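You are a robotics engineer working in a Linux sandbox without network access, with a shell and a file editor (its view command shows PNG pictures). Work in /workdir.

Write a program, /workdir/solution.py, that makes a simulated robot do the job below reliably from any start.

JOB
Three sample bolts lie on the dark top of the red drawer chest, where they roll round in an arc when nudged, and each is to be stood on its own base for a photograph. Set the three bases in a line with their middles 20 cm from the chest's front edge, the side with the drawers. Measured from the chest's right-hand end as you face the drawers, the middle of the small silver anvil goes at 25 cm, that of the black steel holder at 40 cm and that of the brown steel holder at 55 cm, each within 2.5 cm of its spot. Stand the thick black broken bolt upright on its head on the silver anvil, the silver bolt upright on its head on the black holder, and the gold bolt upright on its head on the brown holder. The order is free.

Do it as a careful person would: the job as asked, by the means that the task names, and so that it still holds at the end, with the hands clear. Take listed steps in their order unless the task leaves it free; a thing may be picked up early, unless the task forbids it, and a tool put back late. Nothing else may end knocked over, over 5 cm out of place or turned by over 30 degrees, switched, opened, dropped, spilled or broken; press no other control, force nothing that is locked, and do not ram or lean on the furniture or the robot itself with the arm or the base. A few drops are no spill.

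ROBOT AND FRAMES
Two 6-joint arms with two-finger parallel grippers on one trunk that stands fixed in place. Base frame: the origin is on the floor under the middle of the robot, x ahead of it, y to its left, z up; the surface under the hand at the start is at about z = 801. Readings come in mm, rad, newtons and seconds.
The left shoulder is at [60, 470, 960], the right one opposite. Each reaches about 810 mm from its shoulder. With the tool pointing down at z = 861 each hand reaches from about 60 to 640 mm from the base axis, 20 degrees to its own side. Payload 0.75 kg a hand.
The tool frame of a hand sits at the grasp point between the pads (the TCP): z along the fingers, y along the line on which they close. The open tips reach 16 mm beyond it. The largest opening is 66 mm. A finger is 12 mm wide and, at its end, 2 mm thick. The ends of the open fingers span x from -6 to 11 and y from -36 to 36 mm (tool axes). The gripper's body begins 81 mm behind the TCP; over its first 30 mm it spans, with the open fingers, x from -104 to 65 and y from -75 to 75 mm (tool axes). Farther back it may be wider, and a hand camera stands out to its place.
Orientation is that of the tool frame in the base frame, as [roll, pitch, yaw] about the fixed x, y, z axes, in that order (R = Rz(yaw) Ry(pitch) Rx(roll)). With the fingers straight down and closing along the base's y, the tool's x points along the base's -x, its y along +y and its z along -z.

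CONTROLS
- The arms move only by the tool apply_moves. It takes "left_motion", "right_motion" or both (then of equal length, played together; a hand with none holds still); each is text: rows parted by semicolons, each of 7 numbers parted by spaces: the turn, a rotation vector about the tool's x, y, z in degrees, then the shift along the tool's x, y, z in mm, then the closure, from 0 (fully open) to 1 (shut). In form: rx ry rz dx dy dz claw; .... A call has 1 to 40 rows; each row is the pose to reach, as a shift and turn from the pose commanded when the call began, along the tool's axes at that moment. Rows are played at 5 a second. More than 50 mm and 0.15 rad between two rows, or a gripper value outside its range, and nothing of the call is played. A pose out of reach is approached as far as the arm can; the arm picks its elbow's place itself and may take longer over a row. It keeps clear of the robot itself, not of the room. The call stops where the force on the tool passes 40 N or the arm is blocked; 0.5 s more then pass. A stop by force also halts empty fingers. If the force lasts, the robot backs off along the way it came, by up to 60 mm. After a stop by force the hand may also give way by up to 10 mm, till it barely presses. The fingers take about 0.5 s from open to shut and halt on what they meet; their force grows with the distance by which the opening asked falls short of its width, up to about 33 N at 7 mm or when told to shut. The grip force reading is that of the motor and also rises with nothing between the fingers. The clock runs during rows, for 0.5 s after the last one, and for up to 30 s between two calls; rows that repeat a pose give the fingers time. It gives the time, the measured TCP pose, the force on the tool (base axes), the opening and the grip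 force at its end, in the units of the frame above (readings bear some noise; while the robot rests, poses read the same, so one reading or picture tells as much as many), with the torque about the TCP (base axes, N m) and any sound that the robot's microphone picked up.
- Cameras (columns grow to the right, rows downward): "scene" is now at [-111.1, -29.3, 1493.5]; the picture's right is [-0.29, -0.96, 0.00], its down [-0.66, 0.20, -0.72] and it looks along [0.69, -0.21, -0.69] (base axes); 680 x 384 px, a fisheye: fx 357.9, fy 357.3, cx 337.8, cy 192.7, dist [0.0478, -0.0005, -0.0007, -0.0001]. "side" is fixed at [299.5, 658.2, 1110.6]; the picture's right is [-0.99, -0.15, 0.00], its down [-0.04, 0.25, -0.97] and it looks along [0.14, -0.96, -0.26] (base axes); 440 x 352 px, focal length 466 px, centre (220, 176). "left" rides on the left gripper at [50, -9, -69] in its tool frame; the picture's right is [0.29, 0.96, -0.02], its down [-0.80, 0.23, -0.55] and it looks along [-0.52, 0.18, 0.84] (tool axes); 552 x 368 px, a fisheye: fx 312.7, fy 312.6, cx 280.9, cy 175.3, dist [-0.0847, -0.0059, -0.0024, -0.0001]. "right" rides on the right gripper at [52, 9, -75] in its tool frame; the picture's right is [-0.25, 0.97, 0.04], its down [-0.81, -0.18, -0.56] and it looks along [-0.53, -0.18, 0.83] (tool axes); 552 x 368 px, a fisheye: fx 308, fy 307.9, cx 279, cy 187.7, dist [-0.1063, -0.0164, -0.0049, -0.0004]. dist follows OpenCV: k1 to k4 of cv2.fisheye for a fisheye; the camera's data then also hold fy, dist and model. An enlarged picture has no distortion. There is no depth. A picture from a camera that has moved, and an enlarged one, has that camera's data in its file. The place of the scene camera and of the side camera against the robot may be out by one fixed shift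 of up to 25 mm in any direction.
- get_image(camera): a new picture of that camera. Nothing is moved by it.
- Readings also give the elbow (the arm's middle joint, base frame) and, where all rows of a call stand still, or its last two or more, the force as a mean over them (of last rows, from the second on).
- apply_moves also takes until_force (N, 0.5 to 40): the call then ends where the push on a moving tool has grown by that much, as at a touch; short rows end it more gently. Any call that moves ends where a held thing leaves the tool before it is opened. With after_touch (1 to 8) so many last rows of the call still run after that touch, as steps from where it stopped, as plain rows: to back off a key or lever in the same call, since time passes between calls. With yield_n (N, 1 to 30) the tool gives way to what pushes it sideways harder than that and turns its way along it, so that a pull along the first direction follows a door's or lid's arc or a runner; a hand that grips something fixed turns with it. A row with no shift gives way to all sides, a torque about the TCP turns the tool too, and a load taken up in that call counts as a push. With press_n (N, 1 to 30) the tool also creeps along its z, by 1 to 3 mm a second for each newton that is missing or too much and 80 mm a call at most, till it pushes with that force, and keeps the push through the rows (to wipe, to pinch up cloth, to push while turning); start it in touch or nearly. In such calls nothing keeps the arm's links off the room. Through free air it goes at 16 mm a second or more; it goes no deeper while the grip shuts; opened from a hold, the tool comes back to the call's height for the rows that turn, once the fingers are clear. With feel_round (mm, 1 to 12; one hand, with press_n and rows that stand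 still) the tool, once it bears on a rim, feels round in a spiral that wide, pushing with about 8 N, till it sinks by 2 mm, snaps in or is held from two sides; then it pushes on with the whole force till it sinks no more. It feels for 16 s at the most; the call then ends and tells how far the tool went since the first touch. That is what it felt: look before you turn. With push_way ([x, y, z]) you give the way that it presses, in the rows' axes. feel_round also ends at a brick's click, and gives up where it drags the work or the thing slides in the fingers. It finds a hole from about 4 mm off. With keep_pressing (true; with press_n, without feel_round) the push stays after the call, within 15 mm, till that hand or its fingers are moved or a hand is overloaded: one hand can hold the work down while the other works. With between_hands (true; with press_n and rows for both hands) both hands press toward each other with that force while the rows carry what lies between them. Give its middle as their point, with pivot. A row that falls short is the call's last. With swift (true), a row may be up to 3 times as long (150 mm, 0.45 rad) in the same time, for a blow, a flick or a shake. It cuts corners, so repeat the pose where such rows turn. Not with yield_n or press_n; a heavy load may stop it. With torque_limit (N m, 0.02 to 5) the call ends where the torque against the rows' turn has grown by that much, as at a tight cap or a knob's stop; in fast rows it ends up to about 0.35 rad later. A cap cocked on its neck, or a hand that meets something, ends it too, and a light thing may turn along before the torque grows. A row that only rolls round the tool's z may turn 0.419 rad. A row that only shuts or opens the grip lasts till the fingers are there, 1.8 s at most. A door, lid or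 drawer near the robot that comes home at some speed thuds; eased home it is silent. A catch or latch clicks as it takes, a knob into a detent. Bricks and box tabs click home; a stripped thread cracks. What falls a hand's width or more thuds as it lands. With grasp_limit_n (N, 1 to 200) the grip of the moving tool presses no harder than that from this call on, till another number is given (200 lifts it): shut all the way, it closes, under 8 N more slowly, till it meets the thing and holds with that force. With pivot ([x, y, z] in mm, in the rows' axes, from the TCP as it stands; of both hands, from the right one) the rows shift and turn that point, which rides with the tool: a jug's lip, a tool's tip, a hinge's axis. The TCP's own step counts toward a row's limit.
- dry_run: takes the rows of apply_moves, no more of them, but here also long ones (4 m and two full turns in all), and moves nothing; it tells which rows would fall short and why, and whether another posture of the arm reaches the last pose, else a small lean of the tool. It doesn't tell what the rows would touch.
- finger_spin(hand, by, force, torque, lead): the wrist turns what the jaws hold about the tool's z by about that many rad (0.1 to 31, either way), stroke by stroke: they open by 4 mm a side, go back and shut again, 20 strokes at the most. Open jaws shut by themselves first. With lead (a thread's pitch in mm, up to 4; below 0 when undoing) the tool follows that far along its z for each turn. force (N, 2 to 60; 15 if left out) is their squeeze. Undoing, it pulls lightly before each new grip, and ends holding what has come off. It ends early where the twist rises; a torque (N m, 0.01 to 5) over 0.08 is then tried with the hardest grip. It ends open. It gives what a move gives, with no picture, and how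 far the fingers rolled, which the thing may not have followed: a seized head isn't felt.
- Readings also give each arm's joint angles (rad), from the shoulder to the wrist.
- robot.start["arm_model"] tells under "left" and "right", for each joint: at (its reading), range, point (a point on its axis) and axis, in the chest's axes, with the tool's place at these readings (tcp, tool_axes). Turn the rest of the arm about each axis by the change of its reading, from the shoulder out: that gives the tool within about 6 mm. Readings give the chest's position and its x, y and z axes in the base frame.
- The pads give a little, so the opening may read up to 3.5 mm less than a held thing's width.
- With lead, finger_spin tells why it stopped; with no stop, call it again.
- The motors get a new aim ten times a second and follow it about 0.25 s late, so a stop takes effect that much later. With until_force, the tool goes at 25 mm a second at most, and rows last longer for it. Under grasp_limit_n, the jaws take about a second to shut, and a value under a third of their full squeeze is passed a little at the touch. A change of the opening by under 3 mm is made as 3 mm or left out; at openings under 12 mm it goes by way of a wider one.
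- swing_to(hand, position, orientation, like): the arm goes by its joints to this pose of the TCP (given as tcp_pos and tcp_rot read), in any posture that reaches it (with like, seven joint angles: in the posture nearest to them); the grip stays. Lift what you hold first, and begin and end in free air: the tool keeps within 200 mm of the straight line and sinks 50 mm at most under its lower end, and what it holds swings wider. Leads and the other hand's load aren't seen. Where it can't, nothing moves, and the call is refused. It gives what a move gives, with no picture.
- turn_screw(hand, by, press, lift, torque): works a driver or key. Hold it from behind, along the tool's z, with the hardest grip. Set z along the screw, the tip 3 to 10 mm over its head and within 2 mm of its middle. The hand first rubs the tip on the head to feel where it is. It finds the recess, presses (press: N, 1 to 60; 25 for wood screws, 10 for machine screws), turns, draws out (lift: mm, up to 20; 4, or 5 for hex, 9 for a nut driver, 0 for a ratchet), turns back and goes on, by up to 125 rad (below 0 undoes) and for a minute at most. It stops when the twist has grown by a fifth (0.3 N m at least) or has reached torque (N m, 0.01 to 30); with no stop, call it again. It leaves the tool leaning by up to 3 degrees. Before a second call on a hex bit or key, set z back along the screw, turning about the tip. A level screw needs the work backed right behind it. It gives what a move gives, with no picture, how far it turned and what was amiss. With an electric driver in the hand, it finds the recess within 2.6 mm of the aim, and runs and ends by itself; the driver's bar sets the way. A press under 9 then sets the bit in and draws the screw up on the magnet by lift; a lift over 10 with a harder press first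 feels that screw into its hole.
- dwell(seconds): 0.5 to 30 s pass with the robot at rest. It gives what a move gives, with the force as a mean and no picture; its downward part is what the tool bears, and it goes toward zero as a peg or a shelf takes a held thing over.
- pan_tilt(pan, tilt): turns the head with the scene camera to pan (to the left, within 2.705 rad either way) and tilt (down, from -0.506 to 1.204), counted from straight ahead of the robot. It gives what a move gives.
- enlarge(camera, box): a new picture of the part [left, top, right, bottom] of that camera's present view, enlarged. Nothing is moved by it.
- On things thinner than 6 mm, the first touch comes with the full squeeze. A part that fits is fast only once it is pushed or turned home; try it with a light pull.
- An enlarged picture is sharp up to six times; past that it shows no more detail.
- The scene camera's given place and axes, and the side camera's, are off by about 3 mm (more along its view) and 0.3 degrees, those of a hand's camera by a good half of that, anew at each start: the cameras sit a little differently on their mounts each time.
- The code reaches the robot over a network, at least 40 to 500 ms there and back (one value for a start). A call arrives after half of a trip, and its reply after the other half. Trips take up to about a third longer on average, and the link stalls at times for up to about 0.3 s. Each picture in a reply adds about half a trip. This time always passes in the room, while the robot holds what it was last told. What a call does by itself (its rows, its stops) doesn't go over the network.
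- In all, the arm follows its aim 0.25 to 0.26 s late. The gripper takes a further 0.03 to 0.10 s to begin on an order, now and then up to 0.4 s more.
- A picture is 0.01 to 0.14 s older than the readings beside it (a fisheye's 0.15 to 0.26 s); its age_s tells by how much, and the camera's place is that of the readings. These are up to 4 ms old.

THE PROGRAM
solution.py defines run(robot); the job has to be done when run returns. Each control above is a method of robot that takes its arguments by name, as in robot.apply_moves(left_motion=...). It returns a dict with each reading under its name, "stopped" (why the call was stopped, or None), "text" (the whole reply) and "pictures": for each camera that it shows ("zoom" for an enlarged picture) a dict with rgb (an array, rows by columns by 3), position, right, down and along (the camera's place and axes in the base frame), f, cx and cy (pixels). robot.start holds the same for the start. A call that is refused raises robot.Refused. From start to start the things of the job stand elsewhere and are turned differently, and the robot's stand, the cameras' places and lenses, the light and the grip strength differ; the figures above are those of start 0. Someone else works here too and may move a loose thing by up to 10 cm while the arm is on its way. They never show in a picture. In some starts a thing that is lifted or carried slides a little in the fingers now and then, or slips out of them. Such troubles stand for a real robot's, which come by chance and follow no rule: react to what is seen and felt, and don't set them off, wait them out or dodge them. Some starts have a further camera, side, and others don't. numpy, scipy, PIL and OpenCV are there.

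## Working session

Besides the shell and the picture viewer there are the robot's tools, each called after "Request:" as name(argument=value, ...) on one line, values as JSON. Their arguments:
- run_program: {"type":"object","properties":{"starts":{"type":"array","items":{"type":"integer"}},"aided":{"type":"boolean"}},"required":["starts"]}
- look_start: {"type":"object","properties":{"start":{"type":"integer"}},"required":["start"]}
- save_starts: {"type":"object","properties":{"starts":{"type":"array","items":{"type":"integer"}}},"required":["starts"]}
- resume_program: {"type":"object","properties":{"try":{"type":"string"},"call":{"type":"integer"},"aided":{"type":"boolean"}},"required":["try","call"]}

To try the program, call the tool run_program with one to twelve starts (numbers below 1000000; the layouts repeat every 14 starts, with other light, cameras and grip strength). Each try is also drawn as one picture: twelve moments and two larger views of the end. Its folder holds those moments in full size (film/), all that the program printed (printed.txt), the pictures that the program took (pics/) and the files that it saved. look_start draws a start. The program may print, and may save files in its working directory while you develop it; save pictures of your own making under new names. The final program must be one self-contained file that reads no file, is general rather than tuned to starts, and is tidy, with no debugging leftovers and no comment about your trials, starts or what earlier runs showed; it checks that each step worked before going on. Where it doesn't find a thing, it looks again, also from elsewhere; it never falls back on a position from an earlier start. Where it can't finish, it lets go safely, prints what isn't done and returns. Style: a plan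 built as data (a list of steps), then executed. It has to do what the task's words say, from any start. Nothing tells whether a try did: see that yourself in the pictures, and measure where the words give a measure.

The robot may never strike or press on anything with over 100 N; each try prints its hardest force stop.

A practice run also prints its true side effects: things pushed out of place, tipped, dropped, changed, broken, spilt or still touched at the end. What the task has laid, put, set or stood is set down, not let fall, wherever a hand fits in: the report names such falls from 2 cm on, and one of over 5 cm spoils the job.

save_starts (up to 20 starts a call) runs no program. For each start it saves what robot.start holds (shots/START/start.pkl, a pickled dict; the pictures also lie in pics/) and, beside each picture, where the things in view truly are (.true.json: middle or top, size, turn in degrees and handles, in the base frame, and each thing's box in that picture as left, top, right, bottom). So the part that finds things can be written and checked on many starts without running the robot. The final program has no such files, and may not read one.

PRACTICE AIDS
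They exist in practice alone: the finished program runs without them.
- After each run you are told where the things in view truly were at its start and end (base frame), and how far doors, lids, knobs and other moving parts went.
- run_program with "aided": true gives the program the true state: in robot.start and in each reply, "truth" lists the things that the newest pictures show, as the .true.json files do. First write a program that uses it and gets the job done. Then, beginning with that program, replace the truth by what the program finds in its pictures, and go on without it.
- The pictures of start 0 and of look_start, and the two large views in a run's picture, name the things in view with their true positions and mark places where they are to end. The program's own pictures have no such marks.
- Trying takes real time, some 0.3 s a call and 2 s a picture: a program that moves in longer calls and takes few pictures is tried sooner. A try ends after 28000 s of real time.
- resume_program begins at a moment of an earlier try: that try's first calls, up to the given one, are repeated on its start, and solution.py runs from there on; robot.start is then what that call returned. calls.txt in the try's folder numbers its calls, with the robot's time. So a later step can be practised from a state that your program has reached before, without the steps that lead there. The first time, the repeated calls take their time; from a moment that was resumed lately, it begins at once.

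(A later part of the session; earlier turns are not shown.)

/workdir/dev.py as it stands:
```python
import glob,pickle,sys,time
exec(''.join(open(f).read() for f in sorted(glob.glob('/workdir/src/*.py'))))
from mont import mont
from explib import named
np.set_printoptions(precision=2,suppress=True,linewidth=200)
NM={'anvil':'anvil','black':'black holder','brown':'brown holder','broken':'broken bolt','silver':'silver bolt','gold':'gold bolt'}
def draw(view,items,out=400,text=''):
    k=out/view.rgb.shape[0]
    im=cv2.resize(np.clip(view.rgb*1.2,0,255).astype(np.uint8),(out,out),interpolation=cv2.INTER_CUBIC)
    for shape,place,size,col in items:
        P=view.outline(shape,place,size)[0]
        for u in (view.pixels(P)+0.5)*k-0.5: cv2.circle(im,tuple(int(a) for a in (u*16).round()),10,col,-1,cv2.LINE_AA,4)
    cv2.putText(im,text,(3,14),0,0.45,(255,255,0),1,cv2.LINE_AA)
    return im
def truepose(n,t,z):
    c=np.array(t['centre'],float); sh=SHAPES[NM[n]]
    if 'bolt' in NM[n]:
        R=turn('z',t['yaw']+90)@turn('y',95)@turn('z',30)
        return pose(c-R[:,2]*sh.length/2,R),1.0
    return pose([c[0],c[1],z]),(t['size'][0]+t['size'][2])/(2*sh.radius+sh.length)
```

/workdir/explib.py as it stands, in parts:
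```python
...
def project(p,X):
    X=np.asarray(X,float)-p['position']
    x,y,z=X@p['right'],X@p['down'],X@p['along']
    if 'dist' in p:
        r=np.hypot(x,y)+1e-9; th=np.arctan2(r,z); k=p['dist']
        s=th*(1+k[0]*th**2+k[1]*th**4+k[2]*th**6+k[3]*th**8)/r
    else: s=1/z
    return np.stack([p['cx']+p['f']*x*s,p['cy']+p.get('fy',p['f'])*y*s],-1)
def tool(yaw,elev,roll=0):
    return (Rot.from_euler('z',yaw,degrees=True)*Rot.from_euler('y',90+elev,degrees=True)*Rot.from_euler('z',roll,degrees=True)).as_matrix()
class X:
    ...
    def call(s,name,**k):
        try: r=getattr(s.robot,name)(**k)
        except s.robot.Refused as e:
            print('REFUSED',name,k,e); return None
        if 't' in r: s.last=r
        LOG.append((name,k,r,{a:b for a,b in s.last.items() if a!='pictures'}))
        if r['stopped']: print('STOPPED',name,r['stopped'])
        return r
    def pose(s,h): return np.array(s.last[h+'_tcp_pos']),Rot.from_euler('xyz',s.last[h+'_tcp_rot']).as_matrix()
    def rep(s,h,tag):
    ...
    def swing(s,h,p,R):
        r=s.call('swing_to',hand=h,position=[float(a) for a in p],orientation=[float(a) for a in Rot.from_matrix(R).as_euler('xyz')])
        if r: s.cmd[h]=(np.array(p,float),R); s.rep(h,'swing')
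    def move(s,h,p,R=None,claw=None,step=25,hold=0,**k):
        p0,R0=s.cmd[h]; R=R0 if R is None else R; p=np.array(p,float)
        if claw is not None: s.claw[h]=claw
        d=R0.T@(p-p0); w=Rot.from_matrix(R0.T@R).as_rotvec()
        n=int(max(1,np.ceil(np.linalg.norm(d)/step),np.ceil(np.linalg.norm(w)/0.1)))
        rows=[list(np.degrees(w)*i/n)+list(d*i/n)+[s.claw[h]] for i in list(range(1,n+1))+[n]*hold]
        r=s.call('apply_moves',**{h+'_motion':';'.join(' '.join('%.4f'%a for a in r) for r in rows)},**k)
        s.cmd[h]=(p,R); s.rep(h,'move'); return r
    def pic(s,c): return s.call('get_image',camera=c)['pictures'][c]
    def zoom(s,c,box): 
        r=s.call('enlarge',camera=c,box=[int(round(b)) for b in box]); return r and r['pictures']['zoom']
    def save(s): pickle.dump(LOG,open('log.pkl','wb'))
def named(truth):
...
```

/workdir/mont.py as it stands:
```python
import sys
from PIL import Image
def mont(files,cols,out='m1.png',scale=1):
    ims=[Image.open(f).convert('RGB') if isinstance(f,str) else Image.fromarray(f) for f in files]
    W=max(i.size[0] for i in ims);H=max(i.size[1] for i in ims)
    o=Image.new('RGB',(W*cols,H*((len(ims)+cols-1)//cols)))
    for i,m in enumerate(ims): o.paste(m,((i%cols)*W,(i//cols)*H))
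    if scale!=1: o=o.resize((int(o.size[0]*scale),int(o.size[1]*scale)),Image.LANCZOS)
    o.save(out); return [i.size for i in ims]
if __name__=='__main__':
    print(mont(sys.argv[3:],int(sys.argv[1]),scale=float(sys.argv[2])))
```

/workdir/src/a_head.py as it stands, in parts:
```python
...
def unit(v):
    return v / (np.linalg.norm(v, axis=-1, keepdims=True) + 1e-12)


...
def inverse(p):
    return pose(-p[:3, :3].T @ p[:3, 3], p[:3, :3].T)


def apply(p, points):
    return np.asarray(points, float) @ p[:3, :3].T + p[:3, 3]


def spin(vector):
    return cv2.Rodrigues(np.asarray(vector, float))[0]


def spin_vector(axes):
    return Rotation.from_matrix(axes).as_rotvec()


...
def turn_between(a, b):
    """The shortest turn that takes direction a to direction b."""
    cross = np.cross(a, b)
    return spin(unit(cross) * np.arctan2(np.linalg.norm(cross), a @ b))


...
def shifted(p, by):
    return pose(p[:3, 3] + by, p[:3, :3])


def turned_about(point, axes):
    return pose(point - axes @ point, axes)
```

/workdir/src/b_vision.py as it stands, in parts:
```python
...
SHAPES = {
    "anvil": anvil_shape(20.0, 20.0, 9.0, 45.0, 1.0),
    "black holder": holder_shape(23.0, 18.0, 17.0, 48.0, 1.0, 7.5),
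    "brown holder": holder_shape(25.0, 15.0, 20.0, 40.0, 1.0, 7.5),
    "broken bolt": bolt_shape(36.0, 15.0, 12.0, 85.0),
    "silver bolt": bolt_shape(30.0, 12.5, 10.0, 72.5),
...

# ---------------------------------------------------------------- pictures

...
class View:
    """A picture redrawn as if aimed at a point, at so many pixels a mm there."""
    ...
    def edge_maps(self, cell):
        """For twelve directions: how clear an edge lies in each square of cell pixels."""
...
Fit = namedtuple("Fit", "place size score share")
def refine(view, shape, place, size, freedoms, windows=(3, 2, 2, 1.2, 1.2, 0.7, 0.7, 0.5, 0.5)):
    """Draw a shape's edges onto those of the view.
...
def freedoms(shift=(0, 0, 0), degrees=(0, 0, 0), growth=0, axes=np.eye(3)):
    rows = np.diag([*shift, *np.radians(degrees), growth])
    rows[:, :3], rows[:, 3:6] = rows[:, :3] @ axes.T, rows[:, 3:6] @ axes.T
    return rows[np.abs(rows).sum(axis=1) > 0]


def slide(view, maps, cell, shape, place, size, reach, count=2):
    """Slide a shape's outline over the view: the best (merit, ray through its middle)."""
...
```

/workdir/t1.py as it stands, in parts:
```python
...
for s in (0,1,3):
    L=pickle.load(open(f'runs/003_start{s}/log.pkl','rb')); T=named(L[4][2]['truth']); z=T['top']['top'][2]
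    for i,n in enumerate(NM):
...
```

View /workdir/m1.png

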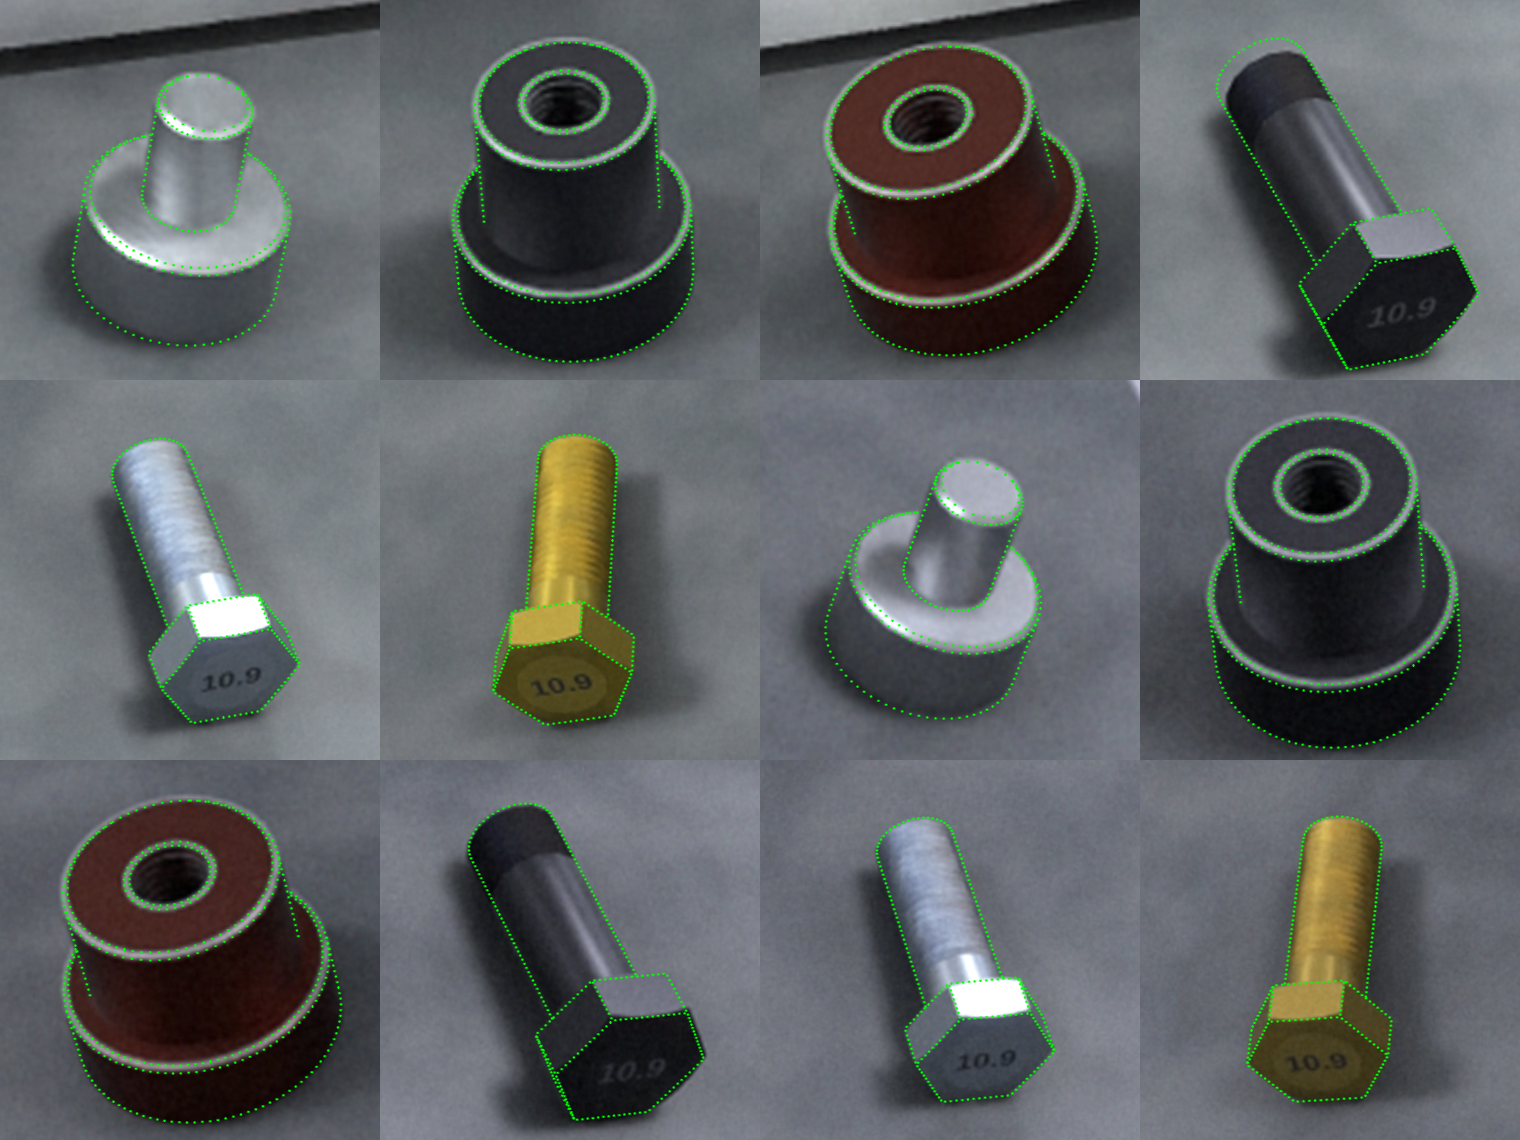

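```bash
cd /workdir && cat > t2.py <<'E'
from dev import *
def locate(p,sh,P,size,reach=30,deg=5,screens=()):
    mid=apply(P,UP*size*sh.length/2)
    v=View(p,mid,sh.length/2+15+reach,2.0,screens); maps=v.edge_maps(3)
    d=np.linalg.norm(mid-v.eye); ray0=unit(mid-v.eye); c=[]
    for k in (0.9,0.95,1,1.05,1.1):
      for roll in (-4,0,4):
        Q=shifted(turned_about(mid,spin(ray0*np.radians(roll)))@P,ray0*d*(k-1))
        for m,ray in slide(v,maps,3,sh,Q,size,reach,1):
            c.append((m,turned_about(v.eye,turn_between(ray0,ray))@Q))
    c.sort(key=lambda a:-a[0])
    fs=[refine(v,sh,Q,size,freedoms((8,8,8),(deg,deg,deg))) for m,Q in c[:4]]
    if not fs: return Fit(P,size,0,0)
    f=max(fs,key=lambda f:f.score)
    v=View(p,apply(f.place,UP*size*sh.length/2),sh.length/2+15,3.0,screens)
    return refine(v,sh,f.place,size,freedoms((8,8,8),(deg,deg,deg)),(1,0.7,0.7,0.5,0.5,0.4))
if __name__=='__main__':
  ims=[];out=[]
  for s in (0,1,3):
    L=pickle.load(open(f'runs/003_start{s}/log.pkl','rb')); T=named(L[4][2]['truth']); z=T['top']['top'][2]
    for n,h,idx in (('broken','right',(16,19,22)),('silver','right',(27,30,33)),('anvil','right',(38,41,44,47)),('gold','left',(69,72,75)),('brown','left',(80,83,87,90))):
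      for i in idx:
        p=list(L[i][2]['pictures'].values())[0]; sh=SHAPES[NM[n]]; P,size=truepose(n,T[n],z)
        f=locate(p,sh,P,size)
        E=P@inverse(f.place)   # true = E @ read
        tcp=np.array(L[i][3][h+'_tcp_pos']); Rt=Rotation.from_euler('xyz',L[i][3][h+'_tcp_rot']).as_matrix()
        w=np.degrees(spin_vector(E[:3,:3]))
        print(s,n,i,'score %.2f share %.2f'%(f.score,f.share),'rot',w,'intool',Rt.T@w,'tcp',apply(E,tcp)-tcp,'obj',P[:3,3]-f.place[:3,3])
        out.append((n,p,f.place,size))
        v=View(p,apply(f.place,UP*f.size*sh.length/2),55 if 'bolt' in NM[n] else 38,4)
        if s==0: ims.append(draw(v,[(sh,f.place,f.size,(0,255,0))],300))
  mont(ims,5); pickle.dump(out,open('handfits.pkl','wb'))
E
sed -i 's/bolt_shape(36.0, 15.0, 12.0, 85.0)/bolt_shape(36.0, 15.0, 12.0, 81.0)/' src/b_vision.py; python3 t2.py
```

```text
0 broken 16 score 0.67 share 1.00 rot [-0.04 -2.28  3.5 ] intool [ 0.05 -2.29 -3.49] tcp [3.22 4.56 2.77] obj [8.75 1.76 1.01]
0 broken 19 score 0.68 share 1.00 rot [ 1.1  -3.44  2.83] intool [-0.05 -3.46 -3.01] tcp [ 2.68  1.4  -0.86] obj [ 7.78  0.89 -3.45]
0 broken 22 score 0.70 share 1.00 rot [ 1.74 -1.99  2.69] intool [-0.71 -2.   -3.12] tcp [4.44 0.28 1.1 ] obj [ 6.19 -0.25 -0.42]
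0 silver 27 score 0.53 share 1.00 rot [ 1.51 -2.18  2.93] intool [-1.49 -2.2  -2.93] tcp [1.23 0.21 1.74] obj [6.03 1.84 0.48]
0 silver 30 score 0.57 share 1.00 rot [ 1.88 -3.08  2.45] intool [-0.94 -3.1  -2.92] tcp [ 0.82  2.98 -0.38] obj [ 5.67  4.29 -2.47]
0 silver 33 score 0.57 share 1.00 rot [ 1.86 -1.5   2.39] intool [-0.92 -1.51 -2.88] tcp [2.26 3.67 1.8 ] obj [3.83 3.83 0.67]
0 anvil 38 score 0.49 share 1.00 rot [-0.51  0.22  0.93] intool [-0.2   0.29 -1.02] tcp [0.47 6.91 6.17] obj [-0.08  6.9   5.87]
0 anvil 41 score 0.56 share 1.00 rot [-0.69 -0.13  0.21] intool [ 0.42 -0.03 -0.6 ] tcp [0.27 5.78 5.33] obj [0.46 4.89 5.42]
0 anvil 44 score 0.55 share 1.00 rot [-0.58  1.22  6.4 ] intool [-4.19  1.33 -4.85] tcp [-3.16  5.88  3.25] obj [-4.63  8.52  2.61]
0 anvil 47 score 0.61 share 1.00 rot [-0.83  2.41  6.18] intool [-3.97  2.58 -4.71] tcp [-8.4   3.66 -0.69] obj [-10.48   5.8   -1.81]
0 gold 69 score 0.69 share 1.00 rot [-2.48  1.91  4.14] intool [ 2.52  1.97 -4.08] tcp [-3.77  4.83  4.76] obj [-7.9  -2.95  5.88]
0 gold 72 score 0.66 share 1.00 rot [-1.43  1.38  3.78] intool [ 2.64  1.42 -3.03] tcp [-0.97  0.76  7.31] obj [-3.21 -3.77  8.12]
0 gold 75 score 0.71 share 1.00 rot [-1.37  1.44  4.06] intool [ 2.68  1.46 -3.33] tcp [-0.24  0.36  8.68] obj [-1.73 -3.6   9.59]
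0 brown 80 score 0.73 share 1.00 rot [-3.08  3.01  3.25] intool [ 1.16  1.43 -5.07] tcp [ 0.68 13.74  0.4 ] obj [-3.86 10.64 -1.04]
0 brown 83 score 0.78 share 1.00 rot [-3.13  2.19  6.17] intool [-0.89  0.69 -7.16] tcp [ 0.5  11.36  2.37] obj [ 0.43 10.84  2.52]
0 brown 87 score 0.77 share 0.91 rot [-4.23  0.87 10.44] intool [-7.34 -1.   -8.54] tcp [ 6.88 15.76  3.56] obj [ 9.93 10.71  5.22]
0 brown 90 score 0.77 share 0.85 rot [-4.2   0.98 12.2 ] intool [-9.04 -0.89 -9.22] tcp [ 7.43 17.18  3.81] obj [ 9.38 10.07  5.05]
1 broken 16 score 0.66 share 0.82 rot [-0.28 -1.92 -5.41] intool [ 0.19 -1.92  5.41] tcp [ 1.52 -3.11  6.95] obj [ 6.02 -0.1   5.65]
1 broken 19 score 0.65 share 1.00 rot [-4.2  -3.54 -4.87] intool [ 2.23 -3.51  6.05] tcp [-0.88 -0.4  -0.59] obj [ 4.5  -3.41 -3.05]
1 broken 22 score 0.69 share 1.00 rot [-4.24 -3.98 -4.38] intool [ 2.48 -3.97  5.58] tcp [-0.97  0.2  -0.63] obj [ 2.41 -0.33 -3.41]
1 silver 27 score 0.56 share 0.88 rot [ 0.24 -4.29 -5.07] intool [-0.31 -4.24  5.11] tcp [-4.03  4.95  3.86] obj [5.54 8.51 1.31]
1 silver 30 score 0.55 share 1.00 rot [-0.74 -5.78 -5.2 ] intool [-1.15 -5.75  5.15] tcp [-5.83  1.97  4.42] obj [3.4  3.56 1.33]
1 silver 33 score 0.63 share 1.00 rot [-2.92 -5.69 -4.49] intool [ 1.18 -5.68  5.23] tcp [-4.61  4.69 -1.06] obj [ 0.11  4.66 -4.09]
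1 anvil 38 score 0.43 share 0.93 rot [2.65 0.61 1.52] intool [-3.05  0.42  0.44] tcp [-0.03  4.13 11.29] obj [-1.36 12.4  10.28]
1 anvil 41 score 0.54 share 1.00 rot [3.06 0.13 2.81] intool [-4.15 -0.11 -0.27] tcp [-5.74  8.52  9.29] obj [-5.42 15.21  8.63]
1 anvil 44 score 0.54 share 0.91 rot [4.36 1.76 8.38] intool [-9.03  1.49 -2.92] tcp [-8.47  9.66  8.46] obj [-9.18 22.02  6.24]
1 anvil 47 score 0.56 share 1.00 rot [4.59 3.29 5.75] intool [-7.44  2.96 -0.97] tcp [-14.58  15.7    6.5 ] obj [-16.48  24.6    2.94]
1 gold 69 score 0.71 share 1.00 rot [-1.15 -2.42 -0.47] intool [ 1.15 -2.42  0.47] tcp [-4.94 -3.34  3.87] obj [ 0.6  -5.72  2.55]
1 gold 72 score 0.70 share 1.00 rot [-1.23 -2.84 -0.04] intool [ 1.16 -2.83  0.43] tcp [-4.28 -2.16  0.52] obj [ 0.05 -4.01 -1.05]
1 gold 75 score 0.72 share 1.00 rot [-1.44 -2.74  0.05] intool [ 1.38 -2.73  0.43] tcp [-3.45 -2.34  1.07] obj [-0.92 -3.71 -0.55]
1 brown 80 score 0.71 share 1.00 rot [-1.44 -2.37  1.23] intool [-0.37 -2.72 -1.3 ] tcp [-10.34  -5.64   6.17] obj [-4.85 -7.09  9.79]
1 brown 83 score 0.76 share 1.00 rot [-1.69 -2.12  1.08] intool [-0.05 -2.57 -1.38] tcp [-9.28 -4.59  5.46] obj [-6.09 -6.23  7.23]
1 brown 87 score 0.73 share 1.00 rot [-0.    1.54 -0.94] intool [ 1.09  1.44 -0.06] tcp [-17.39  -0.56  -6.69] obj [-19.73  -1.19  -7.72]
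1 brown 90 score 0.77 share 1.00 rot [ 0.06  1.52 -2.65] intool [2.59 1.43 0.74] tcp [-16.99   0.59  -7.09] obj [-18.97  -0.44  -7.73]
3 broken 16 score 0.62 share 1.00 rot [0.2  1.46 2.96] intool [-0.17  1.46 -2.96] tcp [-0.42  3.98  4.85] obj [-3.84  2.68  5.72]
3 broken 19 score 0.62 share 1.00 rot [-0.18 -0.02  2.73] intool [ 1.11 -0.   -2.5 ] tcp [0.26 0.08 5.89] obj [ 0.01 -2.05  5.86]
3 broken 22 score 0.64 share 1.00 rot [0.59 1.54 2.54] intool [ 0.32  1.56 -2.58] tcp [ 1.66 -1.07  9.36] obj [-0.24 -2.24 10.5 ]
3 silver 27 score 0.48 share 1.00 rot [-2.06  1.03  2.68] intool [ 2.07  1.02 -2.68] tcp [-0.   -8.38  2.35] obj [ -3.26 -14.49   2.2 ]
3 silver 30 score 0.50 share 1.00 rot [-0.58 -0.88  2.93] intool [ 1.55 -0.9  -2.55] tcp [-0.64 -2.69  7.11] obj [ 0.34 -5.33  6.52]
3 silver 33 score 0.55 share 1.00 rot [-0.47  0.39  3.09] intool [ 1.5   0.38 -2.75] tcp [-0.36 -2.85  9.3 ] obj [-1.26 -5.18  9.46]
3 anvil 38 score 0.38 share 1.00 rot [-0.66  7.92  1.3 ] intool [ 0.18  7.86 -1.76] tcp [ 9.95  9.95 -0.36] obj [-6.91 10.12 -9.94]
3 anvil 41 score 0.50 share 1.00 rot [-0.53  5.36  2.51] intool [-0.81  5.31 -2.54] tcp [ 2.23  4.41 -0.93] obj [-4.99  5.32 -4.39]
3 anvil 44 score 0.49 share 1.00 rot [-0.38  4.11  1.59] intool [-0.54  4.06 -1.68] tcp [ 3.93  6.01 -3.14] obj [-1.88  6.27 -5.17]
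3 anvil 47 score 0.52 share 1.00 rot [0.13 3.6  6.15] intool [-3.85  3.54 -4.83] tcp [4.25 6.85 0.22] obj [ 1.29  9.23 -1.11]
3 gold 69 score 0.68 share 0.65 rot [-0.21  0.5  -0.05] intool [0.21 0.5  0.06] tcp [0.26 2.65 7.47] obj [-0.91  2.18  7.79]
3 gold 72 score 0.68 share 1.00 rot [-1.01 -1.29 -0.15] intool [ 0.9  -1.3   0.47] tcp [ 0.9  -1.34  1.25] obj [ 2.89 -2.78  0.38]
3 gold 75 score 0.68 share 1.00 rot [-0.93 -1.48 -0.23] intool [ 0.79 -1.49  0.53] tcp [ 0.68 -2.73  6.42] obj [ 2.25 -3.56  5.43]
3 brown 80 score 0.72 share 0.90 rot [-0.6   0.32  0.55] intool [ 0.21  0.03 -0.85] tcp [-6.52 -2.32  6.13] obj [-6.93 -2.89  6.02]
3 brown 83 score 0.75 share 0.83 rot [-0.9  -1.23 -0.65] intool [ 0.6  -1.51  0.34] tcp [-8.31  0.4  12.65] obj [-6.53 -1.48 13.71]
3 brown 87 score 0.76 share 1.00 rot [-0.63  0.6  -1.24] intool [ 1.48  0.26 -0.15] tcp [-6.4   0.08 -0.86] obj [-7.52 -1.39 -1.  ]
3 brown 90 score 0.76 share 0.96 rot [-0.24 -0.13 -1.93] intool [ 1.8  -0.23  0.71] tcp [-7.95 -0.22  1.64] obj [-7.82 -0.98  1.68]
```

View /workdir/m1.png

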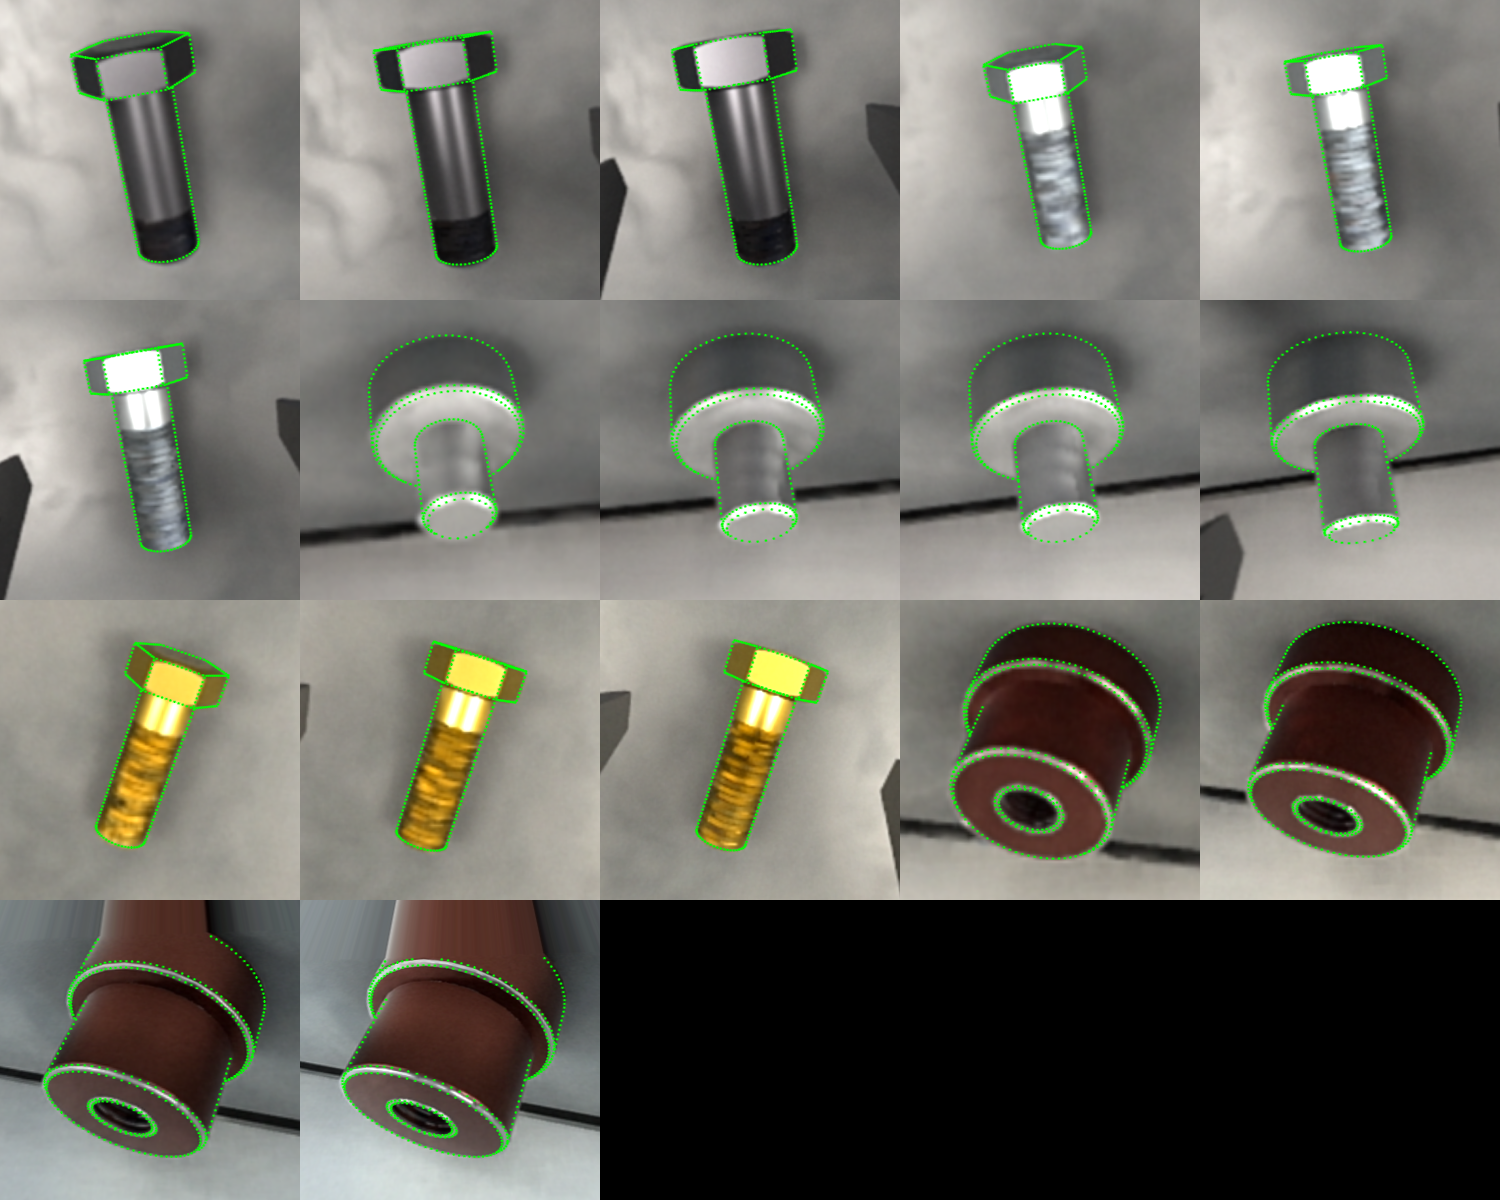

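```bash
cd /workdir; cat explib.py > solution.py; cat >> solution.py <<'E'
def run(robot):
    x=X(robot); x.rep=lambda *a:0
    x.swing('left',[300,470,1020],tool(0,90)); x.swing('right',[300,-500,1020],tool(0,90))
    x.call('pan_tilt',pan=-0.2,tilt=0.85)
    r=x.call('get_image',camera='scene'); sc=r['pictures']['scene']; T=named(r['truth'])
    x.zoom('scene',[130,150,550,250])
    x.zoom('scene',[130,110,350,310]); x.zoom('scene',[320,90,540,290])
    for n in('anvil','black','brown','broken','silver','gold','washer'):
        if n in T:
            u=project(sc,T[n]['centre']); x.zoom('scene',[u[0]-50,u[1]-50,u[0]+50,u[1]+50])
    if abs(robot.start['left_tcp_pos'][0]-353.2)<0.3:
        al=np.array([250,-250,1150])-sc['position']; yaw=np.degrees(np.arctan2(al[1],al[0])); el=np.degrees(np.arcsin(-al[2]/np.linalg.norm(al)))
        V=tool(yaw,el)
        for R in (V@Rot.from_euler('y',-90,degrees=True).as_matrix(),V@Rot.from_euler('x',-90,degrees=True).as_matrix()):
            x.swing('right',np.array([300,-280,1110])+80*R[:,2],R)
            u=project(sc,[300,-280,1110]); x.zoom('scene',[u[0]-100,u[1]-5,u[0]+100,u[1]+5])
        x.swing('right',[300,-500,1020],tool(0,90))
        for c in (0,0.3,0.66):
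            x.move('right',[300,-500,1020],claw=c,hold=2); print(c,x.last['right_width']); x.pic('right')
        for b in ([50,0,500,2],[50,-100,500,100],[200,0,300,10],[100,0,450,20]):
            p=x.zoom('right',b)
            if p: print(b,np.round([-p['cx']/p['f'],-p['cy']/p['f'],(552-p['cx'])/p['f'],(552-p['cy'])/p['f']],3))
    x.save()
E
```

```text
(no output)
```

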